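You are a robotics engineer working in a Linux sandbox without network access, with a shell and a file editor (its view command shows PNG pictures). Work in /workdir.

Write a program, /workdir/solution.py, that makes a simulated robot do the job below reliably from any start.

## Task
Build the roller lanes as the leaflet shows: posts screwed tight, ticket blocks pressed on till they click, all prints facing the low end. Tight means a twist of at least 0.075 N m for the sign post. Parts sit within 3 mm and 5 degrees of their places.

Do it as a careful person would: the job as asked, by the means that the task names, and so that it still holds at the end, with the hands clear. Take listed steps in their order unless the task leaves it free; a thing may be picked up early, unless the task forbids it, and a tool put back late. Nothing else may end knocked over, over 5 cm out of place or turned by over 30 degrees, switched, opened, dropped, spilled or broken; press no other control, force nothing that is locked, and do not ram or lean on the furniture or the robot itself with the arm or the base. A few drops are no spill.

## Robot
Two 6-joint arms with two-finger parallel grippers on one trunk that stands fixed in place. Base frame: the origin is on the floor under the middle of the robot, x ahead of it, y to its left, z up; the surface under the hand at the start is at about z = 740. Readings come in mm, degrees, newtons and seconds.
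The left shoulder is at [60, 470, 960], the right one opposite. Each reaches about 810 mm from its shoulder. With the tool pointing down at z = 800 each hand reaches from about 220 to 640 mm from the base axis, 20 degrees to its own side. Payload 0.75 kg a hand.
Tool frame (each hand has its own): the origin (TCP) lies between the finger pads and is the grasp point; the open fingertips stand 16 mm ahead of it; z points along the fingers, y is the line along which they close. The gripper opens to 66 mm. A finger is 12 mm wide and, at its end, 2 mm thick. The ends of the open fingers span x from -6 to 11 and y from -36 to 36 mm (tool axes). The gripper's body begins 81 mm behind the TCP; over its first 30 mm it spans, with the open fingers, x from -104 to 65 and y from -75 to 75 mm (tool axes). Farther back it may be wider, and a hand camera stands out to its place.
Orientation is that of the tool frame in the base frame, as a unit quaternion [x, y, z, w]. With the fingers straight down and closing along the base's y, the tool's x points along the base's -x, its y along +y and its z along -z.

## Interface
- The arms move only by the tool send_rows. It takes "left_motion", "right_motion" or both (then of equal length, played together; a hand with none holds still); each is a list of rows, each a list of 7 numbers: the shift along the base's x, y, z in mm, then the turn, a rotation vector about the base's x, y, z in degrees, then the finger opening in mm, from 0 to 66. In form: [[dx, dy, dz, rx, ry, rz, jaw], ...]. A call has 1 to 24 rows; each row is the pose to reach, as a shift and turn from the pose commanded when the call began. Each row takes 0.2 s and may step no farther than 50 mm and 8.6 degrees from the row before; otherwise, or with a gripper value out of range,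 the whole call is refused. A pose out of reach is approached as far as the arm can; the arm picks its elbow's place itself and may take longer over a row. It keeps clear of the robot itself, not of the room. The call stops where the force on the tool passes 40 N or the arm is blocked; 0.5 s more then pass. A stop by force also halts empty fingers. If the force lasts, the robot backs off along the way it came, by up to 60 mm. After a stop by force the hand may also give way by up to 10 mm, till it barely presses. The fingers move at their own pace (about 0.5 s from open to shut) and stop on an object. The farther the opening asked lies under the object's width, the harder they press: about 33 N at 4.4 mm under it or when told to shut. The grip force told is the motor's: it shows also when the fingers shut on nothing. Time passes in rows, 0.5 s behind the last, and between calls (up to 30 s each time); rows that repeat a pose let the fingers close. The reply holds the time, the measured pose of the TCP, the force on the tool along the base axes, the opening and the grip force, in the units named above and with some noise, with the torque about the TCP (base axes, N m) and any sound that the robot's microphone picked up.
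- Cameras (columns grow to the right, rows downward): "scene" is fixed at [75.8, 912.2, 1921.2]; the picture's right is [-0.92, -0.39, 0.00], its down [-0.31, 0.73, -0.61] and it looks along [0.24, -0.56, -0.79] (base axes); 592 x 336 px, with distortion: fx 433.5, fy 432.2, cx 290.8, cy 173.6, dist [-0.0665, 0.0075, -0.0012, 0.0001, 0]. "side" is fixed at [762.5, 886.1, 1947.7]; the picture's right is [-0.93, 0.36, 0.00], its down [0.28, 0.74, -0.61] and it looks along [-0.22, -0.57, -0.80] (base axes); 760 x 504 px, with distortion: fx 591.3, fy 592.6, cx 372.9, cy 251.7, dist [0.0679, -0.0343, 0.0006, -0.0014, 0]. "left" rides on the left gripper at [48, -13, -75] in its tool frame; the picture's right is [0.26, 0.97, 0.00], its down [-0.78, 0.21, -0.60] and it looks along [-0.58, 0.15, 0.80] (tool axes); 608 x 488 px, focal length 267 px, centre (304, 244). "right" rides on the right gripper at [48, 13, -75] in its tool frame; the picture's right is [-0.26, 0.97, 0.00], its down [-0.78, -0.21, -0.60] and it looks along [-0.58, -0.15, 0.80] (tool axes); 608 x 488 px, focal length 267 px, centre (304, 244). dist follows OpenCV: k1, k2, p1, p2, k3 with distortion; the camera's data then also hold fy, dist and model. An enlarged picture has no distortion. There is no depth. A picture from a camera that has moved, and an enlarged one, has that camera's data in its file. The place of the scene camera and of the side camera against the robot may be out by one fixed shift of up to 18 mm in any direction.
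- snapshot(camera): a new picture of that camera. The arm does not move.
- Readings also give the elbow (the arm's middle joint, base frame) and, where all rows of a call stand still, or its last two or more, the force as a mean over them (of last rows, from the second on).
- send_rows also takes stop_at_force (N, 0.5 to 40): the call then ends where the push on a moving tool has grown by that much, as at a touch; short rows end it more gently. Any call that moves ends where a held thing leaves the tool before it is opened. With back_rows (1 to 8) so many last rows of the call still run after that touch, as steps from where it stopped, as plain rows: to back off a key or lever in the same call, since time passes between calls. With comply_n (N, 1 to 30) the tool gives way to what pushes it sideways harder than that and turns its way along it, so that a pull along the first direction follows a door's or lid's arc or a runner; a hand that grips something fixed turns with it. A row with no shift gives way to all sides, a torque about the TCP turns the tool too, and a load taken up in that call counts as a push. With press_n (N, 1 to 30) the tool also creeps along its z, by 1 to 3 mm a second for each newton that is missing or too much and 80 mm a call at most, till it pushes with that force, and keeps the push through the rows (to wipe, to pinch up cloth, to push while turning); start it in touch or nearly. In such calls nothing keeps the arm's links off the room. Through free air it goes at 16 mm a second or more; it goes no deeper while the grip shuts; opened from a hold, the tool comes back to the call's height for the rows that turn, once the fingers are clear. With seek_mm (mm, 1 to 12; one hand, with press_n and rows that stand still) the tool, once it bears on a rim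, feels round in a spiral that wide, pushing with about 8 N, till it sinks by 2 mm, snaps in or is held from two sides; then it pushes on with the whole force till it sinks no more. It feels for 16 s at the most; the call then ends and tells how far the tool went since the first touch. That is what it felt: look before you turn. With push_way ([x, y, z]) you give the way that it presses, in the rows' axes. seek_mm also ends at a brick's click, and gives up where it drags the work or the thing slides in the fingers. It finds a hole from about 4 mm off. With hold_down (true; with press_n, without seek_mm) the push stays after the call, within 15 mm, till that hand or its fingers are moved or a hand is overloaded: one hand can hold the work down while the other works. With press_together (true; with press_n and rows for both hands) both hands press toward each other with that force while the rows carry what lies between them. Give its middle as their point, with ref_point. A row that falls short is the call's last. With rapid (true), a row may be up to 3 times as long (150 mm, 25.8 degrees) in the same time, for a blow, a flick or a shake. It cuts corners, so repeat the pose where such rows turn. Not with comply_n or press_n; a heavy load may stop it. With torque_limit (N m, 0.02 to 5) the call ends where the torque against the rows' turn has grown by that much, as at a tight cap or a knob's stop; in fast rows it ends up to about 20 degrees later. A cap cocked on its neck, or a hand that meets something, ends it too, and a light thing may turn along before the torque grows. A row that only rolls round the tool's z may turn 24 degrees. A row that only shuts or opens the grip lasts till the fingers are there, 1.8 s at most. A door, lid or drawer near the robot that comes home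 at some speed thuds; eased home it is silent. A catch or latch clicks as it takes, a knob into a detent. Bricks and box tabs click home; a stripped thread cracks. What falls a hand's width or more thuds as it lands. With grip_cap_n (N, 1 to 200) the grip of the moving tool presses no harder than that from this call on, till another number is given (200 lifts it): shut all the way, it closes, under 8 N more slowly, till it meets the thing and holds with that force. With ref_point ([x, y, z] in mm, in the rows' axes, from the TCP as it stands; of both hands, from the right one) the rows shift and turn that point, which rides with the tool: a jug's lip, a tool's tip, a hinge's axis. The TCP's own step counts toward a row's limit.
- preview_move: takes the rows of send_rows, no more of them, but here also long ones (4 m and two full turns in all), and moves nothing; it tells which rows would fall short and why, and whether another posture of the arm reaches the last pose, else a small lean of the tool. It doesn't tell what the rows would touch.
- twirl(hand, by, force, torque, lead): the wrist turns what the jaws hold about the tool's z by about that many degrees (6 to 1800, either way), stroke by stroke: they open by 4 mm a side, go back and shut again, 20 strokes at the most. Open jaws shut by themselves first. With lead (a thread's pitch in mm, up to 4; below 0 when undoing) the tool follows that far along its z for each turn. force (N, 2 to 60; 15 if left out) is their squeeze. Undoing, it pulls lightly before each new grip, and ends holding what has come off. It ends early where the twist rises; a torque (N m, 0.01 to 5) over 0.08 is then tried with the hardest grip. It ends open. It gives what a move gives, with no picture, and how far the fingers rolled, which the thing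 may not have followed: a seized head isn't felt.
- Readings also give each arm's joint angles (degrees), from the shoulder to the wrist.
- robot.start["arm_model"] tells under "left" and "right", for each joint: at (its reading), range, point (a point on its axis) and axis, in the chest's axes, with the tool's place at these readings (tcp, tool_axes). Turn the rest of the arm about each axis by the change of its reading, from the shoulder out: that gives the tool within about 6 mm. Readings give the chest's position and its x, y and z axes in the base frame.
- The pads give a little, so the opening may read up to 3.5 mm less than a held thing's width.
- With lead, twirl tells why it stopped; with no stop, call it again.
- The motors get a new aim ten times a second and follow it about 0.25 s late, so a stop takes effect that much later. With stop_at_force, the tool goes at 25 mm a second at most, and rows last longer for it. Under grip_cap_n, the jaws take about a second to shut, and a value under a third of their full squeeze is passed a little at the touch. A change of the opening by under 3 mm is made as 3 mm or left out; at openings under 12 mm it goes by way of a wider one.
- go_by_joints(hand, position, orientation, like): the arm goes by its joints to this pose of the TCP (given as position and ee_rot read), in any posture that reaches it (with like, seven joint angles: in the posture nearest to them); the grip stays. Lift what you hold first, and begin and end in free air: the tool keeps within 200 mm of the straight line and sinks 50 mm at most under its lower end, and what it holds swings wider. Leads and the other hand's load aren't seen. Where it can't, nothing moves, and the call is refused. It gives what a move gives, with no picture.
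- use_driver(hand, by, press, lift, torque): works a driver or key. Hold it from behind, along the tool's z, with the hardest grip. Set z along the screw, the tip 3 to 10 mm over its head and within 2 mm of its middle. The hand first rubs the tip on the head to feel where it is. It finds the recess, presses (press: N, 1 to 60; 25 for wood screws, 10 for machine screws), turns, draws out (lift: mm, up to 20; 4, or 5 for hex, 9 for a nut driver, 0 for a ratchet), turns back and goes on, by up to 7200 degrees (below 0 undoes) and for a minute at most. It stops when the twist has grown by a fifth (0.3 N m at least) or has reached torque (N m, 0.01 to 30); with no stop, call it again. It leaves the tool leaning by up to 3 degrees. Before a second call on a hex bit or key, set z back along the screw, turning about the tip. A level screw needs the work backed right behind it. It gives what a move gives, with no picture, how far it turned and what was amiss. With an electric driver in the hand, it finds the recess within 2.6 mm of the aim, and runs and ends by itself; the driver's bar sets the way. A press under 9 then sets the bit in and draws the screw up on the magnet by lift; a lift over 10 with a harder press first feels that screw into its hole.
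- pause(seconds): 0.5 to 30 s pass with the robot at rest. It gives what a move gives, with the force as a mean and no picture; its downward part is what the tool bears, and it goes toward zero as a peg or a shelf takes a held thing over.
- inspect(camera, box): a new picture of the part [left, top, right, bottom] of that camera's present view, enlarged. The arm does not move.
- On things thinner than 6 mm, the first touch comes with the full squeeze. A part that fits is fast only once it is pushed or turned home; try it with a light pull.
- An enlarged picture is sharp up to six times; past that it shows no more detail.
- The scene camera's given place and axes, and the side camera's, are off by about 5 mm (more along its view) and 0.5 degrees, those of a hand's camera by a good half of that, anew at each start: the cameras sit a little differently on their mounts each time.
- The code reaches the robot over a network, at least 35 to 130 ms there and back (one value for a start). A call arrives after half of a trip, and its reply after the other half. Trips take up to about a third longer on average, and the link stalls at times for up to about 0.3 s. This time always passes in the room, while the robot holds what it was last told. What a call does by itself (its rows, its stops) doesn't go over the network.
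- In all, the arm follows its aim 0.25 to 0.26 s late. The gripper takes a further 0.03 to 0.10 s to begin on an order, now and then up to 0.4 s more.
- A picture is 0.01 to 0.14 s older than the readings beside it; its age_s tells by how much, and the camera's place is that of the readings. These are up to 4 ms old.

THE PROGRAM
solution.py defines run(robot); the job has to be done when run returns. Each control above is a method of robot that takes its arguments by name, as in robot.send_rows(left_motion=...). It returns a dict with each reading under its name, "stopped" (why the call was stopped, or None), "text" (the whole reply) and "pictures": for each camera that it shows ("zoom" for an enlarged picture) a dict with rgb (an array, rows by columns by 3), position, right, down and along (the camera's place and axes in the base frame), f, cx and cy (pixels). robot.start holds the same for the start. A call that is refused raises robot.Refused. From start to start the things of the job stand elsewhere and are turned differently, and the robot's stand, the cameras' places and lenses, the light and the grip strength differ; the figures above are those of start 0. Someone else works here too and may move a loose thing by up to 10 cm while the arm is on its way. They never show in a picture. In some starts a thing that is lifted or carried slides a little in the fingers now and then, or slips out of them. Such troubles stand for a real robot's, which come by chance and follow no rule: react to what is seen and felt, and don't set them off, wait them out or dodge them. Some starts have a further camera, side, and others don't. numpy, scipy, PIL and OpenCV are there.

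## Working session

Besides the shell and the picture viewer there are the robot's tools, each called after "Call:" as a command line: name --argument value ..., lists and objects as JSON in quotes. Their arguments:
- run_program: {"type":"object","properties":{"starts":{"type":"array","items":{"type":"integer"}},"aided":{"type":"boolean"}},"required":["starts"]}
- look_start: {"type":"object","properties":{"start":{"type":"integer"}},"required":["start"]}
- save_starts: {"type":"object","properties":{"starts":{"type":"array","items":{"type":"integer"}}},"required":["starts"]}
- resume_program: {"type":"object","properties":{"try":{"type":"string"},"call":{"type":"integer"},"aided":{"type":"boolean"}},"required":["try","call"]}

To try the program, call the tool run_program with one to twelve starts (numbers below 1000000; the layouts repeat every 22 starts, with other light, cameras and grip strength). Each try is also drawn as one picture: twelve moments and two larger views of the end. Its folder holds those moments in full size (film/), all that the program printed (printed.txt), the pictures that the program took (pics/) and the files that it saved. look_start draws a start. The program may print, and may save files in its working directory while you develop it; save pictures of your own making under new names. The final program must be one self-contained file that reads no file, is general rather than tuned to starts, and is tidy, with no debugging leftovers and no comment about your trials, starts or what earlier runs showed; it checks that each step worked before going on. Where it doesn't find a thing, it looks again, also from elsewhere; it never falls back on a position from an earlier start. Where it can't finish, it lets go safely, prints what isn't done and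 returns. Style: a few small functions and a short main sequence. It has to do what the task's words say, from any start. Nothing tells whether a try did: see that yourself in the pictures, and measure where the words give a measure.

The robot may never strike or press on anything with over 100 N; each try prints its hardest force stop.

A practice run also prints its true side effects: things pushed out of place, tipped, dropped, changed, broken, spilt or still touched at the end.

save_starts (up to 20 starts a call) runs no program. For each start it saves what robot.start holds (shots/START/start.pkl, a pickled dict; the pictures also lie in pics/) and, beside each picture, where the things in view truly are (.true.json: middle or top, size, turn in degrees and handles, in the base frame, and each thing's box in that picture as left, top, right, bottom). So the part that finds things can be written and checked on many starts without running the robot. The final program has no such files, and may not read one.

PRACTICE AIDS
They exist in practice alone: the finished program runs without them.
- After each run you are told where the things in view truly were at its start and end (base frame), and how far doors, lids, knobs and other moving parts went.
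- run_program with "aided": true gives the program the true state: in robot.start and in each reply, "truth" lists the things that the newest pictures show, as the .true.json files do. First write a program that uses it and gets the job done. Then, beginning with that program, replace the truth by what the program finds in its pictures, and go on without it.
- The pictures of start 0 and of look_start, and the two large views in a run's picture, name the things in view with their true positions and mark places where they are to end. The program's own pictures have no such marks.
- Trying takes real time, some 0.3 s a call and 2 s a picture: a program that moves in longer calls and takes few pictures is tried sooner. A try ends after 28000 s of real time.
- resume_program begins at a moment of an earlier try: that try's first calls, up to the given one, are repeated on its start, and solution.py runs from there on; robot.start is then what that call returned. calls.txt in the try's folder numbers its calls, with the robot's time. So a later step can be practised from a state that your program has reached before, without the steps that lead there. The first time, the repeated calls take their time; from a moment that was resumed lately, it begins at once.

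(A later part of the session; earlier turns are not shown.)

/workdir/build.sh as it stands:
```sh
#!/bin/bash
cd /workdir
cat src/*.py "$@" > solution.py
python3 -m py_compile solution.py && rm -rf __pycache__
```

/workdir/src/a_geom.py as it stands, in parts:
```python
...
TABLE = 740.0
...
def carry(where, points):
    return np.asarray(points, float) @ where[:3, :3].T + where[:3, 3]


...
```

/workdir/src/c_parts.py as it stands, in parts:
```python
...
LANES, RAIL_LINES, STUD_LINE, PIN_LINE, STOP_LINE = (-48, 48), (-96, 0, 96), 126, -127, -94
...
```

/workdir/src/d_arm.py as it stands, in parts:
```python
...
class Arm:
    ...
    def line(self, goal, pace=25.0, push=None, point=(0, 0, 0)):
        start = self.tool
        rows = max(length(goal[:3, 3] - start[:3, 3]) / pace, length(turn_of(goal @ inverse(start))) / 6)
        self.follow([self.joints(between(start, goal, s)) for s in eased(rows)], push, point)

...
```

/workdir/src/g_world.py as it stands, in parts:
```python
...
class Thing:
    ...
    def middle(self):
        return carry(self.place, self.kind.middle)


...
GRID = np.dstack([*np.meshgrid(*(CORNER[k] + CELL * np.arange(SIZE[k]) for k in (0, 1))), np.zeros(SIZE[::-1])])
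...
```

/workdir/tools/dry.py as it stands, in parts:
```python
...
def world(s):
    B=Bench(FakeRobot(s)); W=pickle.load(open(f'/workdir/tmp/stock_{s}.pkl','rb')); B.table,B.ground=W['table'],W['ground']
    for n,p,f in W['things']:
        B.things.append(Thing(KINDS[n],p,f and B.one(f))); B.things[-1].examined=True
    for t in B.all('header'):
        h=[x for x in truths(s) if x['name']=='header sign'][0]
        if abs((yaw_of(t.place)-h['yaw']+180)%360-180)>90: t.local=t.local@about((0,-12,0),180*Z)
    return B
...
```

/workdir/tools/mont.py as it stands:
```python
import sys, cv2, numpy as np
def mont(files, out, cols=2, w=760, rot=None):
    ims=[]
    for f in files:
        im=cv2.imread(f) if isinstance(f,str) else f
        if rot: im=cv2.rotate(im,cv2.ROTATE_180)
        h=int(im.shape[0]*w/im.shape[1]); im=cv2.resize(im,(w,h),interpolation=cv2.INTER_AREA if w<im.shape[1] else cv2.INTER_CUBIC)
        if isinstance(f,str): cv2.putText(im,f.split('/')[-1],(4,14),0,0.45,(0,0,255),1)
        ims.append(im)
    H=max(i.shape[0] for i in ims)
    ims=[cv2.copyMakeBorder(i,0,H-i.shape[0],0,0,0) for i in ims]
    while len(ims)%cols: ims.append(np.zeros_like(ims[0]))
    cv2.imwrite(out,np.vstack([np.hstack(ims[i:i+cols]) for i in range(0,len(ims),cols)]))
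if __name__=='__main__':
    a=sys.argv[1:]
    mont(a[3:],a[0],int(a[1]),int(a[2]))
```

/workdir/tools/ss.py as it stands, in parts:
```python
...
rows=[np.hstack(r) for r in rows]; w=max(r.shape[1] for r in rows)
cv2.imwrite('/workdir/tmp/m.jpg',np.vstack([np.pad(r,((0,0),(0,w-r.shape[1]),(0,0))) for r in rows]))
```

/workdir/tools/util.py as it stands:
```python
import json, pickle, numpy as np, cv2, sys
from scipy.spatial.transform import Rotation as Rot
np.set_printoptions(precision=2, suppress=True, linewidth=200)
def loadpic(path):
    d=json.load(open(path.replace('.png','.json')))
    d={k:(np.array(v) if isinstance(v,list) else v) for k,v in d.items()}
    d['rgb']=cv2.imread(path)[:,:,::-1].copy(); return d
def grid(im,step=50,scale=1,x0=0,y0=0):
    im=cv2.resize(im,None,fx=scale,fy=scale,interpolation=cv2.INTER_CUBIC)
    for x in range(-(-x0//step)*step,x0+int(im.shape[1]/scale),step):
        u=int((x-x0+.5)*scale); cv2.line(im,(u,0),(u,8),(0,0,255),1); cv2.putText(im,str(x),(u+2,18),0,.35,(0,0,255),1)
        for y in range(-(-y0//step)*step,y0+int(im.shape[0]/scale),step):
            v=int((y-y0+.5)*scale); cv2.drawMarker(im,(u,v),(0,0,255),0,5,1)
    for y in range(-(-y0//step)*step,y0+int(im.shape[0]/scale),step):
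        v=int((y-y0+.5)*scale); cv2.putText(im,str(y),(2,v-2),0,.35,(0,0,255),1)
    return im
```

```bash
cd /workdir; cat dev/common.py; cat tools/dry.py; cat tools/ed.py; ls tools; ls runs | tail -8
```

```text
import pickle, time, os, traceback
np.set_printoptions(precision=2, suppress=True, linewidth=200)
LOG=[]
out=open('out.txt','w')
CALLS=[0]; T0=time.time()
def say(*a): print(*a,file=out,flush=True)
def slim(r): return {a:b for a,b in r.items() if a not in('pictures','truth','arm_model')}
def state(A,tag=''):
    r=A.reply; say(tag,'F',A.force,'M',r[A.side+'_torque'],'w',A.width,r[A.side+'_grasp_force'],r['stopped'] or '',words(r))
def words(r):
    return ' | '.join(l for l in r['text'].split('\n') if not l.startswith(('left_','right_','chest','truth','clock','stopped: None','right joints allow','left joints allow')))[:400]
SHOWN=[0]
def show(views,things,hiders=()):
    ims=[]
    for view in views:
        im=(255*(view.rgb[:,:,::-1]/255.)**.75).astype(np.uint8)
        for shape,where in things:
            P,D=view.samples(shape,where,hiders,6)
            for u in view.pixels(carry(inverse(view.camera)@where,P)): cv2.circle(im,(int(u[0]*16),int(u[1]*16)),12,(0,0,255),-1,cv2.LINE_AA,4)
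        ims.append(cv2.resize(im,(im.shape[1]*488//im.shape[0],488)))
    SHOWN[0]+=1; cv2.imwrite('s%03d.jpg'%SHOWN[0],np.hstack(ims)); say('    [s%03d]'%SHOWN[0])
_snap=snap
def snap(A,box=None,tag=''):
    v=_snap(A,box)
    LOG.append(dict(kind='pic',side=A.side,read=A.read.copy(),width=A.width,tag=tag,n=SHOWN[0]+1,pic=dict(rgb=cv2.imencode('.jpg',v.rgb,[1,97])[1],f=v.focal,cx=v.centre[0]+.5,cy=v.centre[1]+.5,**dict(zip(('right','down','along','position'),(A.forward(A.read)@pose(A.mounts[-1][:3],A.mounts[-1][3:]))[:3].T))))); return v
START=os.getcwd().split('start')[-1]
class Spy:
    def __init__(s,robot): s.robot=robot; s.start=robot.start; s.Refused=robot.Refused; s.last=robot.start
    def __getattr__(s,name):
        def call(**k):
            CALLS[0]+=1; r=s.last=getattr(s.robot,name)(**k); w=words(r)
            if name=='send_rows' and w: say('    <%d>'%CALLS[0],w)
            return r
        return call
NAMES={'post':'sign post','rail':'side rail','roller':'roller','stop':'front stop','header':'header sign','yellow block':'block','orange block':'block'}
def audit(B,tag):
    if 'truth' not in B.robot.start or not B.things: return
    T=B.robot.snapshot(camera='scene')['truth']; D=[t for t in T if t['name']=='lane deck']
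    if not D: return say('  AUDIT no deck')
    d=B.one('deck').place; yaw=D[0]['yaw']; d2=flat(*D[0]['centre'][:2],DECK_TOP,yaw)
    say('  AUDIT deck',step_of(inverse(d)@d2),[(t['name'],carry(inverse(d2),t['centre']).round().tolist(),(t['yaw']-yaw+90)%360-90,t['tilt']) for t in T if NAMES.get(tag,'?') in t['name'] and abs(carry(inverse(d2),t['centre'])[:2]).max()<145])
def checkpoint(B,tag=''):
    robot=B.robot
    audit(B,tag)
    if 'clock' not in robot.last: robot.pause(seconds=0.5)
    say('== call',CALLS[0],'clock',robot.last['clock'],'real %.0f'%(time.time()-T0),tag); keep=[(A.reply,) for A in B.arms]
    B.robot=None
    for A in B.arms: A.robot=None; A.reply=None
    things=B.things; index=lambda f:None if f is None else f.side if isinstance(f,Arm) else things.index(f)
    d=dict(calls=CALLS[0],arms=[dict(A.__dict__) for A in B.arms],bench={k:v for k,v in B.__dict__.items() if k not in('arms','things')},things=[(t.kind.name,index(t.fixture),{k:v for k,v in t.__dict__.items() if k not in('kind','shape','fixture')}) for t in things])
    pickle.dump(d,open('/workdir/tmp/ck/%s_%.2f.pkl'%(START,robot.last['clock']),'wb')); pickle.dump(d,open('ck%04d.pkl'%CALLS[0],'wb'))
    B.robot=robot
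    for A,(r,) in zip(B.arms,keep): A.robot=robot; A.reply=r
def restore(B,d):
    for A,own in zip(B.arms,d['arms']): A.__dict__.update({k:v for k,v in own.items() if k not in('robot','reply')})
    B.__dict__.update({k:v for k,v in d['bench'].items() if k!='robot'}); B.things=[Thing(KINDS[n],None) for n,_,_ in d['things']]
    for t,(_,f,own) in zip(B.things,d['things']): t.__dict__.update(own); t.fixture=None if f is None else B.arms[f=='right'] if isinstance(f,str) else B.things[f]
    CALLS[0]=d['calls']
def setup(robot):
    B=Bench(robot); name='/workdir/tmp/ck/%s_%.2f.pkl'%(START,robot.start['clock'])
    if robot.start['clock']>0: restore(B,pickle.load(open(name,'rb'))); return B
    look_over(B); return B
def main(robot):
    B=Bench(robot); fresh=robot.start['clock']>0
    if fresh: restore(B,pickle.load(open('/workdir/tmp/ck/%s_%.2f.pkl'%(START,robot.start['clock']),'rb')))
    total=0
    while B.troubles<3 and total<8:
        try:
            if not fresh: look_over(B)
            fresh=False; build(B); say('DONE troubles',total); print('DONE',total); return
        except (Trouble,robot.Refused) as t:
            say('TROUBLE',t,[(f.name,f.lineno) for f in traceback.extract_tb(t.__traceback__)][1:]); B.troubles+=1; total+=1; fresh=False
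            for A in B.arms: show([snap(A)],[])
    say('GAVE UP'); print('GAVE UP')
_take=Arm.take
def take(self,reply):
    _take(self,reply)
    if hasattr(self,'aim'): LOG.append(dict(kind='take',side=self.side,aim=self.aim.copy(),read=self.read.copy(),r=slim(reply),call=CALLS[0]))
Arm.take=take
def run(robot):
    try: main(Spy(robot))
    except Exception: say(traceback.format_exc()); print(traceback.format_exc()[-300:])
    finally: pickle.dump(LOG,open('log.pkl','wb'))
def peek(A,name):
    if 'truth' in A.robot.start:
        T=A.robot.snapshot(camera='scene')['truth']; say('      TRUE',[(t['centre'],t['yaw'],t['tilt']) for t in T if t['name']==name])
"""dry run of build() on the offline stock of a layout, with a perfect mock arm and mock sight"""
import sys,traceback
from lay import *
import lay, off
G=off.__dict__
VERB='-v' in sys.argv
def say(*a):
    if VERB or str(a[0]).startswith(('spot',)): print(*a)
    if a[0] in('hand over',): N['over']+=1
G['say']=say
N={}
WIDTH=[0]
def world(s):
    B=Bench(FakeRobot(s)); W=pickle.load(open(f'/workdir/tmp/stock_{s}.pkl','rb')); B.table,B.ground=W['table'],W['ground']
    for n,p,f in W['things']:
        B.things.append(Thing(KINDS[n],p,f and B.one(f))); B.things[-1].examined=True
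    for t in B.all('header'):
        h=[x for x in truths(s) if x['name']=='header sign'][0]
        if abs((yaw_of(t.place)-h['yaw']+180)%360-180)>90: t.local=t.local@about((0,-12,0),180*Z)
    return B
class Mock:
    Refused=KeyError
    def __init__(s,start): s.start=start
    def send_rows(s,**k):
        N['calls']+=1; N['rows']+=max(map(len,k.values()))
        return {'stopped':None,'text':'','left_torque':[0,0,0],'right_torque':[0,0,0]}
    def snapshot(s,camera): N['pics']+=1; return {'pictures':s.start['pictures']}
    def inspect(s,camera,box): N['pics']+=1; return {'pictures':{'zoom':s.start['pictures'][camera]}}
def heed(a,reply):
    a.reply=reply
    for _ in range(3): a.read=a.aim-a.sag(a.read)-a.band*a.slack
    if a.jaw>0: a.width=a.jaw; a.was=False
    elif not getattr(a,'was',False): a.width=WIDTH[0]; a.was=True
    sp=a.spare(a.tool)
    if sp<-3: print('   beyond range %.0f'%sp,a.side,[f.name for f in traceback.extract_stack()[-7:-2]],a.read.round(),a.stretch(a.tool).round())
Arm.heed=heed
def press(a,*k): a.snapped=True
Arm.press=press
Arm.effort=lambda a,*k:np.zeros(6)
_close=close_on
def close_on(arm,tool,opening,width,name): WIDTH[0]=width-1; _close(arm,tool,opening,width,name); WIDTH[0]=13.6
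G['close_on']=close_on
class F:
    def __init__(s,views,shape,guess,*a,**k): s.place=guess; s.share=.9; s.count=300; s.doubt=np.zeros(6)
G['Fit']=F; G['best_fit']=F
_View=View
def snap(arm,part=None):
    N['pics']+=1; m=list(arm.mounts); v=_View(arm,arm.robot.start['pictures'][arm.side]); arm.mounts=m; return v
G['snap']=snap
def checkpoint(B,tag=''):
    if VERB: print('==',tag,N)
G['checkpoint']=checkpoint
def prepare(s):
    B=world(s); R=Mock(B.robot.start); B.robot=R; N.update(calls=0,rows=0,pics=0,over=0); WIDTH[0]=13.6
    for a in B.arms: a.robot=R; _View(a,R.start['pictures'][a.side]); a.swing(a.home)
    return B
if __name__=='__main__':
  for s in [int(x) for x in sys.argv[1:] if x[0]!='-']:
    B=prepare(s); t=time.time()
    try: build(B); print(s,'OK',N,'%.0fs'%(time.time()-t))
    except Trouble as e: print(s,'TROUBLE',e,[(f.name,f.lineno) for f in traceback.extract_tb(e.__traceback__)][1:],N,'%.0fs'%(time.time()-t))
    sys.stdout.flush()
def sub(p,a,b):
    p='/workdir/'+p; s=open(p).read(); assert s.count(a)>=1,(p,a); open(p,'w').write(s.replace(a,b,1))
def cut(p,a,b,new=''):
    p='/workdir/'+p; s=open(p).read(); i=s.index(a); j=s.index(b,i) if b else len(s); open(p,'w').write(s[:i]+new+s[j:])
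dry.py
ed.py
kin0.py
lay.py
lr.py
mont.py
off.py
ss.py
sv.py
t1.py
t10.py
t11.py
t12.py
t13.py
t14.py
t15.py
t16.py
t17.py
t18.py
t19.py
t2.py
t20.py
t21.py
t22.py
t23.py
t24.py
t3.py
t30.py
t31.py
t32.py
t33.py
t34.py
t35.py
t36.py
t37.py
t38.py
t39.py
t4.py
t40.py
t41.py
t42.py
t43.py
t44.py
t45.py
t46.py
t47.py
t48.py
t5.py
t6.py
t6b.py
t7.py
t8.py
t9.py
util.py
vis0.py
027_start13
028_start13
029_start14
029_start16
029_start2
029_start4
030_start0
030_start1
```

```bash
cd /workdir; cat src/e_sight.py src/f_calib.py src/h_find.py
```

```text
# ---------------------------------------------------------------- pictures

class View:
    """A picture from a hand camera, with the place that the arm's calibration gives it."""

    def __init__(self, arm, picture):
        self.arm, self.read, self.width, self.rgb = arm, arm.read, arm.width, picture["rgb"]
        self.focal, self.centre = picture["f"], np.array([picture["cx"], picture["cy"]]) - 0.5
        self.size = np.array(self.rgb.shape[1::-1])
        axes = Rotation.from_matrix(np.column_stack([picture[k] for k in ("right", "down", "along")]))
        arm.mounts.append(step_of(inverse(arm.forward(arm.read)) @ pose(picture["position"], axes.as_matrix())))
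        self.blind = fingers(self.width)
        self.smooth = cv2.GaussianBlur(self.rgb.astype(np.float32), (0, 0), 0.8)

    @property
    def tool(self):
        return self.arm.forward(self.read + self.arm.offsets)

    @property
    def camera(self):
        return self.tool @ self.arm.lens

    def pixels(self, points):
        """Where points given in the camera's frame show."""
        return points[..., :2] / np.maximum(points[..., 2:], 1.0) * self.focal + self.centre

    @cached_property
    def clear(self):
        """The pixels that the fingers, and what they hold, leave free."""
        mask = np.ones(self.size[::-1], np.uint8)
        for solid in self.blind.at(inverse(self.arm.lens)).solids:
            cv2.fillConvexPoly(mask, cv2.convexHull(self.pixels(solid).astype(np.int32)), 0)
        mask[[0, -1]] = mask[:, [0, -1]] = 0
        return cv2.erode(mask, np.ones((7, 7), np.uint8)) > 0

    def behind(self, load):
        """The same view, blind where a held part shows."""
        view = copy(self)
        if load:
            view.blind += load.shape.at(load.local)
            vars(view).pop("clear", None)
        return view

    def pick(self, image, pixels):
        column, row = np.moveaxis(np.clip(np.rint(pixels), 0, self.size - 1).astype(int), -1, 0)
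        return image[row, column]

    def shows(self, points):
        return (points[..., 2] > 15) & self.pick(self.clear, self.pixels(points))

    def samples(self, shape, where, hiders=(), step=5.0):
        """Points on a shape's edges that should show here, and the edges' directions."""
        local = inverse(self.camera) @ where
        eye = inverse(local)[:3, 3]
        a, b, one, other = shape.edges.transpose(1, 0, 2)
        live = ((a - eye) * one).sum(1) * ((a - eye) * other).sum(1) <= 0
        a, b = a[live], b[live]
        near, far = carry(local, a), carry(local, b)
        spans = length(np.cross(near, far)) / np.maximum(length(near + far) / 2, 60) ** 2 * self.focal
        ends = np.cumsum(spans)
        marks = np.arange(step / 2, ends[-1], step)
        edge = np.searchsorted(ends, marks)
        points = b[edge] + ((ends[edge] - marks) / spans[edge])[:, None] * (a - b)[edge]
        keep = self.shows(carry(local, points))
        for other_shape, other_place in [(shape, where), *hiders]:
            into = inverse(other_place) @ where
            keep[keep] = ~other_shape.hides(carry(into, eye), carry(into, points[keep]))
        return points[keep], unit(b - a)[edge][keep]

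    def across(self, local, points, along):
        """The pixels of edge points and the edges' normals in the picture."""
        at = self.pixels(carry(local, points))
        way = unit(self.pixels(carry(local, points + along)) - at)
        return at, way[:, ::-1] * [-1, 1]

    def nearest_edges(self, at, normal, reach):
        """For each pixel the best edge along its normal, and how plain that edge is."""
        steps = np.arange(-reach - 1.5, reach + 1.6, 0.5)
        spots = at[:, None] + steps[:, None] * normal[:, None]
        sideways = normal[:, None, ::-1] * [1.5, -1.5]
        colours = np.mean([cv2.remap(self.smooth, (spots + k * sideways).astype(np.float32), None, cv2.INTER_LINEAR,
                                     borderMode=cv2.BORDER_REPLICATE) for k in (-1, 0, 1)], axis=0)
        change = length(colours[:, 2:] - colours[:, :-2])
        before, middle, after = change[:, :-2], change[:, 1:-1], change[:, 2:]
        contrast = middle / (colours[:, 2:-2].mean(2) + 25)
        worth = ((middle >= before) & (middle > after) & (contrast > 0.035)) * np.sqrt(contrast.clip(0, 0.4))
        best = np.arange(len(at)), (worth * np.exp(-(steps[2:-2] / reach) ** 2)).argmax(1)
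        bend = np.minimum(before[best] - 2 * middle[best] + after[best], -1e-6)
        shift = steps[2:-2][best[1]] + (0.25 * (before[best] - after[best]) / bend).clip(-0.5, 0.5)
        return at + shift[:, None] * normal, (worth[best] > 0) * np.minimum(contrast[best] / 0.12, 1)

    @cached_property
    def colours(self):
        """Masks of the colours of the job, with the table's wood for a white balance."""
        logs = np.log(self.smooth + 4)
        red, blue = logs[..., 0] - logs[..., 1], logs[..., 2] - logs[..., 1]
        wooden = (abs(red - 0.2) < 0.15) & (abs(blue + 0.35) < 0.18) & (logs[..., 1] > 4.3)
        if wooden.mean() > 0.08:
            self.arm.wood = [np.median(x[wooden]) for x in (red, blue, logs[..., 1])]
        red, blue, light = red - self.arm.wood[0] + 0.2, blue - self.arm.wood[1] - 0.32, logs[..., 1] - self.arm.wood[2]
        plain = (abs(red + 0.02) < 0.12) & (abs(blue) < 0.13)
        masks = dict(wood=(abs(red - 0.2) < 0.12) & (abs(blue + 0.34) < 0.17), white=plain & (light > 0.1),
                     grey=plain & (abs(light + 0.25) < 0.5), dark=plain & (light < -0.5), blue=abs(blue - 0.4) < 0.2,
                     navy=blue > 0.62, yellow=(blue < -0.7) & (red < 0.2), orange=(blue < -0.5) & (red > 0.36),
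                     red=(blue > -0.2) & (red > 0.3))
        for printed in ("navy", "yellow", "orange"):
            masks[printed] = cv2.morphologyEx(np.uint8(masks[printed]), cv2.MORPH_CLOSE, np.ones((21, 21))) > 0
        return masks

    @cached_property
    def slopes(self):
        """The strongest colour change at each pixel, as a vector of length up to 1."""
        change = np.stack([cv2.Sobel(self.smooth, -1, 1 - k, k) / 8 for k in (0, 1)], -1)
        change = np.take_along_axis(change, length(change).argmax(2)[..., None, None], 2)[:, :, 0]
        contrast = length(change) / (self.smooth.mean(2) + 25)
        return unit(change) * ((contrast - 0.01) / 0.05).clip(0, 1)[..., None]


class Fit:
    """The pose near a guess at which a shape's edges lie best on the edges in some views.

    spread says how far off the guess may be, in mm and degrees along the shape's own axes.
    """

    def __init__(self, views, shape, guess, spread, reaches=(6, 4, 3, 2), hiders=()):
        self.place, self.share, self.count = guess, 0.0, 0
        self.knowledge = prior = np.diag(1 / np.square(spread, dtype=float))
        for reach in reaches:
            self.pairs = [p for p in (self.match(view, shape, hiders, reach) for view in views) if p]
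            if not self.pairs:
                return
            for _ in range(4):
                miss, slope, plain = (np.concatenate(x) for x in zip(*(self.misses(*p) for p in self.pairs)))
                weight = plain / (1 + (miss / (0.3 * reach)) ** 2) ** 2
                self.knowledge = slope.T * weight @ slope + prior
                pull = slope.T * weight @ miss - prior @ step_of(inverse(guess) @ self.place)
                self.place = stepped(self.place, np.linalg.solve(self.knowledge, pull))
            self.weight, self.count = weight, int(np.sum((plain > 0) & (abs(miss) < 1)))
            self.share = self.count / len(miss)

    def match(self, view, shape, hiders, reach):
        points, along = view.samples(shape, self.place, hiders)
        if len(points):
            at, normal = view.across(inverse(view.camera) @ self.place, points, along)
            return (view, points, normal, *view.nearest_edges(at, normal, reach))

    def misses(self, view, points, normal, found, plain):
        local = inverse(view.camera) @ self.place
        seen = carry(local, points)
        slope = np.c_[normal, -(normal * seen[:, :2]).sum(1) / seen[:, 2]] * view.focal / seen[:, 2:] @ local[:3, :3]
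        return ((found - view.pixels(seen)) * normal).sum(1), np.c_[slope, np.radians(np.cross(points, slope))], plain

    @property
    def doubt(self):
        return np.sqrt(np.diag(np.linalg.inv(self.knowledge)))


def scan(view, shape, guess, steps, hiders=(), best=3):
    """Those steps from a guess that put the shape's edges best on the picture's."""
    points, along = view.samples(shape, guess, hiders)
    if len(points) < 8:
        return []
    points, along = (x[::len(points) // 150 + 1] for x in (points, along))
    local = inverse(view.camera) @ guess
    turns = local[:3, :3] @ turn(steps[:, 3:])
    seen = points @ turns.transpose(0, 2, 1) + carry(local, steps[:, :3])[:, None]
    at = view.pixels(seen)
    way = unit(view.pixels(seen + along @ turns.transpose(0, 2, 1)) - at)
    slope = view.pick(view.slopes, at)
    agree = abs(way[..., 0] * slope[..., 1] - way[..., 1] * slope[..., 0]) - abs((way * slope).sum(2))
    score, found = (agree * view.pick(view.clear, at)).mean(1), []
    for _ in range(best):
        k = score.argmax()
        found.append(stepped(guess, steps[k]))
        score[length(at - at[k]).mean(1) < 3] = -1
    return found


def lattice(spread, counts):
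    return np.array(list(itertools.product(*(np.linspace(-s, s, n) if n > 1 else [0] for s, n in zip(spread, counts)))))


# ---------------------------------------------------------------- calibration

def calibrate(arms, sights, deck):
    """Joint offsets, camera mounts and the deck's pose that agree with all sights of the deck.

    A sight is a view, the deck's pose in its camera and the weights of that pose.
    """
    usual = np.tile(np.r_[np.full(6, 3.0), np.full(3, 3.0), np.full(3, 0.3)], len(arms))

    def misfit(values):
        for arm, own in zip(arms, values[3:].reshape(-1, 12)):
            arm.offsets, arm.mount_error = own[:6], own[6:]
        where = flat(*values[:2], DECK_TOP, values[2])
        misses = [weights @ step_of(inverse(view.camera @ seen) @ where) for view, seen, weights in sights]
        return np.concatenate([m / (1 + m @ m / 60) ** 0.25 for m in misses] + [values[3:] / usual])

    first = np.concatenate([deck[:2, 3], [yaw_of(deck)], *(np.r_[arm.offsets, arm.mount_error] for arm in arms)])
    values = least_squares(misfit, first, method="lm", xtol=1e-5, ftol=1e-5).x
    misses = misfit(values)[:6 * len(sights)].reshape(-1, 6)
    return flat(*values[:2], DECK_TOP, values[2]), length(misses)


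def sight_of(view, fit):
    scatter = np.linalg.inv(fit.knowledge) + np.diag(np.repeat([0.25, 0.05], 3) ** 2)
    return view, inverse(view.camera) @ fit.place, np.linalg.cholesky(np.linalg.inv(scatter)).T


# ---------------------------------------------------------------- finding things

def mosaic(views, colours, z):
    """How much of some colours the views show over each cell of the table, at a height."""
    total, weight, grid = 0.0, 1e-16, np.float32(GRID + z * UP)
    for view in views:
        into = np.float32(inverse(view.camera))
        seen = cv2.transform(grid, into[:3])
        at = np.float32(view.pixels(seen))
        masks = np.uint8(np.dstack([view.clear, np.any([view.colours[colour] for colour in colours], 0)]))
        clear, coloured = cv2.split(cv2.remap(masks, at, None, cv2.INTER_NEAREST))
        trust = clear * (seen[..., 2] > 15) / np.einsum("ijk,ijk->ij", seen, seen) ** 2
        total, weight = total + trust * coloured, weight + trust
    return np.float32(total / weight)


def patches(mask, least, area):
    """The parts of a mask that are at least so wide and so large."""
    wide = grown(1 - grown(1 - np.uint8(mask), least / 2), least / 2)
    _, labels, stats, _ = cv2.connectedComponentsWithStats(wide)
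    return wide * (stats[labels, cv2.CC_STAT_AREA] * CELL ** 2 > area)


def filled(points, size=SIZE):
    return cv2.fillConvexPoly(np.zeros(size[::-1], np.float32), cv2.convexHull(np.int32(points)), 1)


def best_cover(mask, points):
    """The flat pose at which the outline of some points covers a mask best, with least of the mask around it."""
    half, best = int(length(points[:, :2]).max() / CELL) + 8, (-np.inf, None)
    for yaw in np.arange(0, 180, 6):
        inside = filled(np.rint(carry(flat(0, 0, 0, yaw), points)[:, :2] / CELL + half), (2 * half + 1,) * 2)
        around = grown(inside, 14) - grown(inside, 4)
        score = cv2.filter2D(mask, -1, inside / inside.sum() - 0.8 * around / around.sum(), borderType=0)
        at = np.unravel_index(score.argmax(), score.shape)
        if score[at] > best[0]:
            best = score[at], flat(*GRID[at], yaw)
    return best


def facing(camera, place, mark):
    """How squarely a camera looks at a mark."""
    middle, across, up, _ = mark
    return unit(carry(inverse(place), camera[:3, 3]) - middle) @ unit(np.cross(across, up))


def marks_agree(view, kind, place):
    """From 1 down to -1 for each mark in view: whether prints and holes show where they should, and only there."""
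    total, grid = 0.0, lattice((1, 1), (15, 15))
    for mark in kind.marks:
        middle, across, up, sign = mark
        seen = carry(inverse(view.camera) @ place, middle + grid @ [across, up])
        shown = view.shows(seen)
        if facing(view.camera, place, mark) > 0.3 and shown.mean() > 0.75:
            light = view.pick(view.smooth, view.pixels(seen[shown]))[:, :2].sum(1)
            ramp = np.c_[grid[shown], np.ones(len(light))]
            dim, bright = np.percentile(light / (ramp @ np.linalg.lstsq(ramp, light, rcond=None)[0]), [12, 85])
            total += sign * np.clip((1 - dim / bright - 0.11) / 0.06, -1, 1)
    return total


def best_fit(views, shape, guess, steps, spread, hiders=(), reaches=(8, 5, 3, 2, 2)):
    starts = [guess] + scan(views[0], shape, guess, steps, hiders, 2)
    return max((Fit(views, shape, start, spread, reaches, hiders) for start in starts), key=lambda fit: fit.count)


def consensus(views, kind, shape, base, rest, hiders):
    """How well the nearest views show a thing that rests near a base, and the pose that they give it."""
    def worth(view):
        seen = carry(inverse(view.camera) @ base @ rest, shape.cloud)
        return view.shows(seen).mean() ** 2 / length(seen).mean()

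    views, steps = sorted(views, key=worth)[-3:], lattice((10, 10, 0, 0, 0, 4), (9, 9, 1, 1, 1, 3))
    fits = [best_fit([view], shape.at(rest), base, steps, (4, 4, 3, 1, 2, 3), hiders, (5, 3, 2)) for view in views]
    weights = np.array([fit.count * fit.share for fit in fits]) + 1e-6
    shares = [fit.share + 0.1 * marks_agree(view, kind, fit.place @ rest) for view, fit in zip(views, fits)]
    step = np.average([step_of(inverse(base) @ fit.place) for fit in fits], 0, weights)
    return np.average(shares, weights=weights), stepped(base, step) @ rest


def locate(views, kind, shape, count, free, ground, hiders):
    """The places of so many things of a kind on the free cells of the table, or of as many as show."""
    outlines, places = [carry(rest, kind.shape.cloud) for rest in kind.rests], []
    masks = [mosaic(views, kind.colours, TABLE + np.clip(14, top / 2, top)) for top in np.max(outlines, 1)[:, 2]]
    for _ in range(count + 3):
        found = []
        for rest, points, mask in zip(kind.rests, outlines, masks):
            cover, where = best_cover(mask * free, points)
            under = filled(cells(carry(where, points)))
            for flip in (0, 180) if cover > 0.3 else ():
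                base = where @ flat(0, 0, np.average(ground, weights=under), flip)
                share, place = consensus(views, kind, shape, base, rest, hiders)
                found.append((share + 0.2 * cover - kind.unusual * (rest is not kind.rests[0]), place, under))
        if not found or sum(score > 0.88 for score, _ in places) == count:
            break
        score, place, under = max(found, key=lambda f: f[0])
        free = free * (1 - grown(under, 2))
        places.append((score, place))
    say("  locate", kind.name, np.array([score for score, _ in places]))
    return [place for score, place in sorted(places, key=lambda p: -p[0])[:count] if score > 0.68]
```

```bash
cd /workdir; cp -r src bak/src_ctx6; ./build.sh dev/common.py; cat tools/t48.py; cat tools/off.py | head -30; cd tools; (timeout 550 python3 dry.py 0 1 2 3 4 5 6 7 8 9 > ../tmp/dry_a.txt 2>&1 &  timeout 550 python3 dry.py 10 11 12 13 14 15 16 17 18 19 > ../tmp/dry_b.txt 2>&1; wait); cat ../tmp/dry_a.txt ../tmp/dry_b.txt | cut -c1-220
```

```text
from dry import *
import dry
_m=meeting
def meet(giver,hold,width,onward,tries=15):
    t=time.time(); r=_m(giver,hold,width,onward,tries)
    kind=onward.kind; takings=hold@kind.grips; splay=angle(takings[:,:3,2],Z); awk=np.where(splay>55,((splay-100)/60)**2,np.inf)
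    if kind.name==sys.argv[2]: print('meet',giver.side,type(onward).__name__,tries,step_of(inverse(hold)).round(),'%.1f'%r[0],len(cheapest(awk+onward.least,14)),'%.1fs'%(time.time()-t))
    return r
G['meeting']=meet
B=prepare(int(sys.argv[1]))
try: build(B)
except Trouble as e: print(e)
"""offline helpers: load src, fake arms"""
import sys,pickle,glob,json,time
sys.path.insert(0,'/workdir/tools')
for f in sorted(glob.glob('/workdir/src/*.py')): exec(compile(open(f).read(),f,'exec'),globals())
from util import loadpic, grid
from mont import mont
say=show=state=checkpoint=peek=lambda *a:None
np.set_printoptions(precision=2, suppress=True, linewidth=200)
class FakeRobot:
    def __init__(s,start): s.start=pickle.load(open(f'/workdir/shots/{start}/start.pkl','rb'))
def arms_for(start):
    r=FakeRobot(start); return {s:Arm(r,s) for s in ('left','right')}
def view_of(A,e):
    if e['pic']['rgb'].ndim<3: e['pic']['rgb']=cv2.imdecode(e['pic']['rgb'],1)
    a=A[e['side']]; a.read=e['read']; a.width=e['width']; return View(a,e['pic'])
def draw(view,things,scale=2,im=None,col=(0,0,255),hiders=(),gamma=1.0):
    if im is None: im=cv2.resize((255*(view.rgb[:,:,::-1]/255.)**gamma).astype(np.uint8),None,fx=scale,fy=scale,interpolation=cv2.INTER_CUBIC)
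    for shape,where in things:
        P,D=view.samples(shape,where,hiders,4/scale*1.5)
        for u in view.pixels(carry(inverse(view.camera)@where,P)): cv2.circle(im,(int((u[0]+.5)*scale*16-8),int((u[1]+.5)*scale*16-8)),10,col,-1,cv2.LINE_AA,4)
    return im
def ray(view,uv):
    c=view.camera; return c[:3,3],unit(c[:3,:3]@np.r_[(np.array(uv,float)-view.centre)/view.focal,1])
def meet(rays):
    M=[np.eye(3)-np.outer(d,d) for o,d in rays]; p=np.linalg.solve(sum(M),sum(m@o for m,(o,d) in zip(M,rays)))
    return p,[round(float(length(m@(p-o))),2) for m,(o,d) in zip(M,rays)]
def on_plane(r,where,axis,value):
    i=inverse(where); o=carry(i,r[0]); d=i[:3,:3]@r[1]; return o+d*(value-o[axis])/d[axis]
def load_run(run):
    run=glob.glob(f'/workdir/runs/{run:03d}_*')[0] if isinstance(run,int) else run
spot inf 1.4498832790972824 [497.3   62.85 761.     0.     0.     3.17] [475.3   62.85 761.     0.     0.     3.17]
0 TROUBLE the header is out of reach [('build', 56), ('install', 206), ('choose', 171)] {'calls': 538, 'rows': 3252, 'pics': 82, 'over': 4} 13s
spot 0.822407650964573 -1.177592349035427 [ 423.66 -150.4   761.      0.      0.     91.46] [ 423.66 -150.4   761.      0.      0.     91.46]
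1 OK {'calls': 514, 'rows': 3108, 'pics': 85, 'over': 5} 17s
spot inf 2.39611006252606 [526.39 -11.85 761.     0.     0.   -89.93] [414.39 -35.85 761.     0.     0.   -89.93]
2 OK {'calls': 509, 'rows': 2897, 'pics': 85, 'over': 2} 11s
spot inf 2.3601077195227878 [526.49   8.68 761.    -0.    -0.   -94.69] [426.49 -27.32 761.    -0.    -0.   -94.69]
3 OK {'calls': 522, 'rows': 3128, 'pics': 85, 'over': 4} 12s
spot 0.880245272132401 -1.119754727867599 [405.24  77.54 761.     0.     0.   -88.47] [405.24  77.54 761.     0.     0.   -88.47]
4 OK {'calls': 508, 'rows': 3073, 'pics': 85, 'over': 6} 11s
spot inf 2.8785453651432236 [507.95  -3.1  761.     0.     0.    88.07] [419.95   8.9  761.     0.     0.    88.07]
5 TROUBLE the yellow block is out of reach [('build', 56), ('install', 206), ('choose', 171)] {'calls': 386, 'rows': 2266, 'pics': 63, 'over': 1} 10s
spot 2.4286163039188047 0.4286163039188047 [460.66 -17.56 761.     0.     0.   -85.18] [460.66 -17.56 761.     0.     0.   -85.18]
6 TROUBLE the header is out of reach [('build', 56), ('install', 206), ('choose', 171)] {'calls': 450, 'rows': 2652, 'pics': 78, 'over': 3} 10s
spot 0.9413663604484752 -1.0586336395515248 [419.85 -55.92 761.     0.     0.   -88.6 ] [419.85 -55.92 761.     0.     0.   -88.6 ]
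7 TROUBLE the roller is out of reach [('build', 56), ('install', 206), ('choose', 171)] {'calls': 296, 'rows': 1700, 'pics': 54, 'over': 0} 7s
spot 4.324603192829028 1.9602357763348173 [497.15 -23.17 761.     0.     0.   -88.02] [433.15 -59.17 761.    -0.    -0.   -90.  ]
8 OK {'calls': 525, 'rows': 3099, 'pics': 85, 'over': 5} 16s
spot 1.2933092289461547 -0.7066907710538453 [435.6   49.13 761.     0.     0.   -89.33] [435.6   49.13 761.     0.     0.   -89.33]
9 TROUBLE the yellow block is out of reach [('build', 56), ('install', 206), ('choose', 171)] {'calls': 357, 'rows': 2163, 'pics': 61, 'over': 2} 8s
spot 4.2321436804466845 2.0175141978814266 [526.02  39.58 761.     0.     0.   -86.64] [450.02  75.58 761.     0.     0.   -86.64]
10 OK {'calls': 573, 'rows': 3346, 'pics': 89, 'over': 5} 15s
spot inf 1.669164546701609 [517.98 103.6  761.     0.     0.    -1.12] [471.98 103.6  761.     0.     0.    -1.12]
11 TROUBLE the right hand can't take hold of the deck [('build', 49), ('place_deck', 196), ('pull_deck', 165), ('take_peg', 156)] {'calls': 61, 'rows': 356, 'pics': 4, 'over': 0} 2s
spot inf 2.459898826537281 [577.49  43.71 761.     0.     0.   -80.92] [471.49  79.71 761.     0.     0.   -80.92]
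12 TROUBLE the header is out of reach [('build', 56), ('install', 206), ('choose', 171)] {'calls': 540, 'rows': 3179, 'pics': 86, 'over': 4} 16s
spot 0.9321240568149878 -1.0678759431850122 [419.38 -59.44 761.    -0.    -0.   -97.62] [419.38 -59.44 761.    -0.    -0.   -97.62]
13 OK {'calls': 489, 'rows': 2833, 'pics': 80, 'over': 3} 12s
spot 1.8731823167010324 -0.1268176832989676 [467.25  -4.65 761.    -0.    -0.   -96.59] [467.25  -4.65 761.    -0.    -0.   -96.59]
14 OK {'calls': 484, 'rows': 2875, 'pics': 81, 'over': 3} 8s
spot 3.391028509813296 1.391028509813296 [512.63 -63.13 761.    -0.    -0.   -91.35] [512.63 -63.13 761.    -0.    -0.   -91.35]
15 TROUBLE the roller can't be set down in this grip [('build', 56), ('install', 209), ('ready', 190)] {'calls': 225, 'rows': 1313, 'pics': 38, 'over': 1} 7s
spot inf 2.389344099255859 [530.77 -19.41 761.     0.     0.   -83.04] [424.77  16.59 761.     0.     0.   -83.04]
16 OK {'calls': 563, 'rows': 3347, 'pics': 89, 'over': 2} 13s
spot 0.8714555144049411 -1.128544485595059 [447.61 114.75 761.    -0.    -0.   -93.04] [447.61 114.75 761.    -0.    -0.   -93.04]
17 TROUBLE the orange block is out of reach [('build', 56), ('install', 206), ('choose', 171)] {'calls': 419, 'rows': 2579, 'pics': 69, 'over': 5} 13s
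spot inf 2.4958306978642986 [510.33  10.86 761.     0.     0.   101.82] [410.33  -1.14 761.     0.     0.    90.  ]
18 TROUBLE the right hand can't take hold of the deck [('build', 49), ('place_deck', 196), ('pull_deck', 165), ('take_peg', 156)] {'calls': 31, 'rows': 192, 'pics': 3, 'over': 0} 3s
spot 2.212279479263704 0.21227947926370394 [ 492.68 -127.11  761.      0.      0.    -86.44] [ 492.68 -127.11  761.      0.      0.    -86.44]
19 TROUBLE the roller can't be set down in this grip [('build', 56), ('install', 209), ('ready', 190)] {'calls': 247, 'rows': 1412, 'pics': 41, 'over': 2} 15s
```

```bash
cd /workdir/tools; cat lay.py; cat t47.py; sed -n 30,60p off.py
```

```text
from off import *
def truths(start):
    out=[]
    for f in glob.glob(f'/workdir/shots/{start}/pics/*.true.json'):
        for t in json.load(open(f))['things']:
            if not any(o['name']==t['name'] and o['centre']==t['centre'] for o in out): out.append(t)
    return out
if __name__=='__main__':
    names={}
    for s in range(20):
        T=truths(s); d=[t for t in T if t['name']=='lane deck'][0]
        for t in T: names[t['name']]=names.get(t['name'],0)+1
        row=[]
        for t in T:
            if t['name']=='roller' or 'block' in t['name']:
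                c=np.array(t['centre'][:2]); r=[length(c-[60,y]) for y in (470,-470)]; i=int(np.argmin(r)); b=np.degrees(np.arctan2(c[1]-(470,-470)[i],c[0]-60))
                if min(r)>585: row.append('%s%s(%d,%d)r%d off%d'%(t['name'][0],'LR'[i],*c,min(r),abs((t['yaw']-b+90)%180-90)))
        front=[(t['name'][0],*map(int,t['centre'][:2])) for t in T if (t['name']=='roller' or 'block' in t['name']) and t['centre'][0]<d['centre'][0]-100 and abs(t['centre'][1]-d['centre'][1])<170]
        print(s,sum(t['name']=='roller' for t in T),sum('block' in t['name'] for t in T),' '.join(row),'| front',front)
    print(names)
    print([(s,t['tilt'],t['foot_top_z']) for s in range(20) for t in truths(s) if 'block' in t['name']])
from dry import *
import dry
for s in map(int,sys.argv[1:]):
    B=prepare(s)
    try: build(B); print(s,'OK')
    except Trouble as e:
        name,seat,_=next(undone(B)); print(s,e,name,'deck',step_of(B.one('deck').place)[[0,1,5]],'seat',seat[:3,3]); pickle.dump([(t.kind.name,t.place) for t in B.things],open('../tmp/fail_%d.pkl'%s,'wb'))
        sets=[Sets(a,KINDS[name],B.one('deck').place@seat@KINDS[name].same,B.relief()) for a in B.arms]
        for p in sets:
            ks=[k for k, in cheapest(p.least)]; ok=[k for k in ks[:400] if p.cost(k)<DEAR]; print('   set',p.arm.side,len(ks),len(ok),min([p.least[k] for k in ok],default=None))
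        for t in B.all(name):
            if t.fixture is B.one('deck'): continue
            print('  ',t.middle,step_of(t.place)[3:],'r',[round(length((t.middle-a.shoulder)[:2])) for a in B.arms])
            for a in B.arms:
                T=Takes(a,t,B.relief(t),1); c=cheapest(T.costs,14); ok=[(n,k) for n,k in c[:600] if T.grip(n,k)]
                print('      take',a.side,len(c),len(ok),[(T.nudges[n].tolist(),round(T.costs[n,k],1),t.kind.points[k].tolist(),t.kind.widths[k],round(angle(askew(t.kind,t.place,k,T.nudges[n])[:3,2],-UP))) for n,k in ok[:2]])
    run=glob.glob(f'/workdir/runs/{run:03d}_*')[0] if isinstance(run,int) else run
    start=int(run.split('start')[-1]); A=arms_for(start); c=pickle.load(open(f'/workdir/tmp/cal_{start}.pkl','rb'))
    for s,a in A.items(): a.offsets,a.mount_error,a.mounts=c[s]
    L=pickle.load(open(run+'/log.pkl','rb')); V={}
    for e in L:
        if e['kind']=='pic': v=view_of(A,e); v.entry=e; V.setdefault(e['tag'],[]).append(v)
    return A,V,c['deck'],L
def rectify(view,where,axis,value,us,vs,k=6,gamma=.7,step=10):
    ax=[i for i in range(3) if i!=axis]; U,W=np.meshgrid(np.arange(us[0],us[1],1/k),np.arange(vs[1],vs[0],-1/k)); P=np.full(U.shape+(3,),float(value)); P[...,ax[0]]=U; P[...,ax[1]]=W
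    im=cv2.remap((255*(view.rgb[:,:,::-1]/255.)**gamma).astype(np.uint8),view.pixels(carry(inverse(view.camera)@where,P)).astype(np.float32),None,cv2.INTER_CUBIC)
    for u in range(-400,400,step):
        for w in range(-400,400,step):
            p=(int((u-us[0])*k),int((vs[1]-w)*k)); cv2.drawMarker(im,p,(0,0,255),0,4,1)
        cv2.putText(im,str(u),(int((u-us[0])*k)-8,10),0,.35,(0,255,255),1); cv2.putText(im,str(u),(0,int((vs[1]-u)*k)+4),0,.35,(0,255,255),1)
    return im
def param_fit(views,build,p0,where,reaches=(8,6,4,3,2,2),sig=2.0,free=(3,3,3,.3,.3,2),wob=(.4,.4,.4,.1,.1,.1),hiders=()):
    names=list(p0); p=np.array([p0[n] for n in names],float); pf=p.copy(); n=len(p); x=np.zeros(6*(len(views)+1))
    mk=lambda p:build(**dict(zip(names,p)))
    for reach in reaches:
        S=mk(p); dE=[(mk(p+np.eye(n)[k]*.01).edges-S.edges)/.01 for k in range(n)]; rows=[]; res=[]; ws=[]
        for i,v in enumerate(views):
            f=Fit.__new__(Fit); f.place=stepped(stepped(where,x[:6]),x[6*i+6:6*i+12]); m=f.match(v,S,hiders,reach)
            if m is None: continue
            miss,slope,plain=f.misses(*m); P=m[1]; a,b=S.edges[:,0],S.edges[:,1]; d=b-a
            t=(((P[:,None]-a)*d).sum(2)/np.maximum((d*d).sum(1),1e-9)).clip(0,1); k=length(P[:,None]-a-t[...,None]*d).argmin(1); t=t[np.arange(len(P)),k][:,None]
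            J=np.zeros((len(P),n+len(x)))
            for j in range(n): J[:,j]=((dE[j][k,0]*(1-t)+dE[j][k,1]*t)*slope[:,:3]).sum(1)
            J[:,n:n+6]=slope; J[:,n+6*i+6:n+6*i+12]=slope; rows.append(J); res.append(miss); ws.append(plain)
        J=np.vstack(rows); r=np.concatenate(res); w0=np.concatenate(ws); W=1/np.r_[np.full(n,sig),free,np.tile(wob,len(views))]**2; d=np.zeros(J.shape[1]); cur=np.r_[p-pf,x]
        for it in range(6):
            w=w0/(1+((r-J@d)/(.3*reach))**2)**2; H=J.T*w@J+np.diag(W); d=np.linalg.solve(H,J.T*w@r-W*cur)
```

```bash
cd /workdir/tools; cat > top.py <<'EOF'
"""top views of the offline stock of some layouts -> tmp/m.jpg"""
from dry import *
COL={'deck':(90,90,90),'mat':(200,150,90),'holder':(160,120,90),'post':(200,200,200),'rail':(150,150,150),'roller':(255,255,255),'stop':(0,0,255),'yellow block':(0,230,230),'orange block':(0,140,255),'header':(160,0,0)}
def top(B,title,k=0.42):
    W,H=int(1500*k),int(800*k); im=np.full((H,W,3),60,np.uint8)
    px=lambda p:np.int32(np.c_[(750-p[:,1])*k,(900-p[:,0])*k]*16)
    t=np.argwhere(B.table>0); cv2.fillConvexPoly(im,cv2.convexHull(px(GRID[t[:,0],t[:,1]])),(110,150,180),cv2.LINE_AA,4)
    if np.ndim(B.ground):
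        t=np.argwhere(B.ground>TABLE)
        for p in px(GRID[t[:,0],t[:,1]])[::7]: cv2.circle(im,tuple(p//16),1,(120,60,160),-1)
    for t in sorted(B.things,key=lambda t:t.middle[2]+(t.kind.entry>0)*100):
        for s in t.shape.solids: cv2.fillConvexPoly(im,cv2.convexHull(px(carry(t.place,s))),COL[t.kind.name],cv2.LINE_AA,4)
        if t.kind.name=='deck':
            for x in LANES: cv2.circle(im,tuple(px(carry(t.place,[[x,STUD_LINE,0]]))[0]//16),3,(0,255,0),-1)
        if t.kind.marks:
            a=px(carry(t.place,[t.kind.middle,t.kind.middle-40*Y]))//16; cv2.line(im,tuple(a[0]),tuple(a[1]),(0,0,0),1)
    for a in B.arms:
        for r in (603,700): cv2.circle(im,tuple(px(a.shoulder[None])[0]//16),int(r*k),(0,120,0),1)
    cv2.putText(im,title,(5,20),0,.7,(255,255,255),2); return im
if __name__=='__main__':
    ims=[top(world(int(s)),s) for s in sys.argv[1:]]
    ims+=[ims[0]*0]*(-len(ims)%3)
    cv2.imwrite('/workdir/tmp/m.jpg',np.vstack([np.hstack(ims[i:i+3]) for i in range(0,len(ims),3)]))
EOF
python3 top.py 0 5 6 7 9 11 12 17 18
```

```text
(no output)
```

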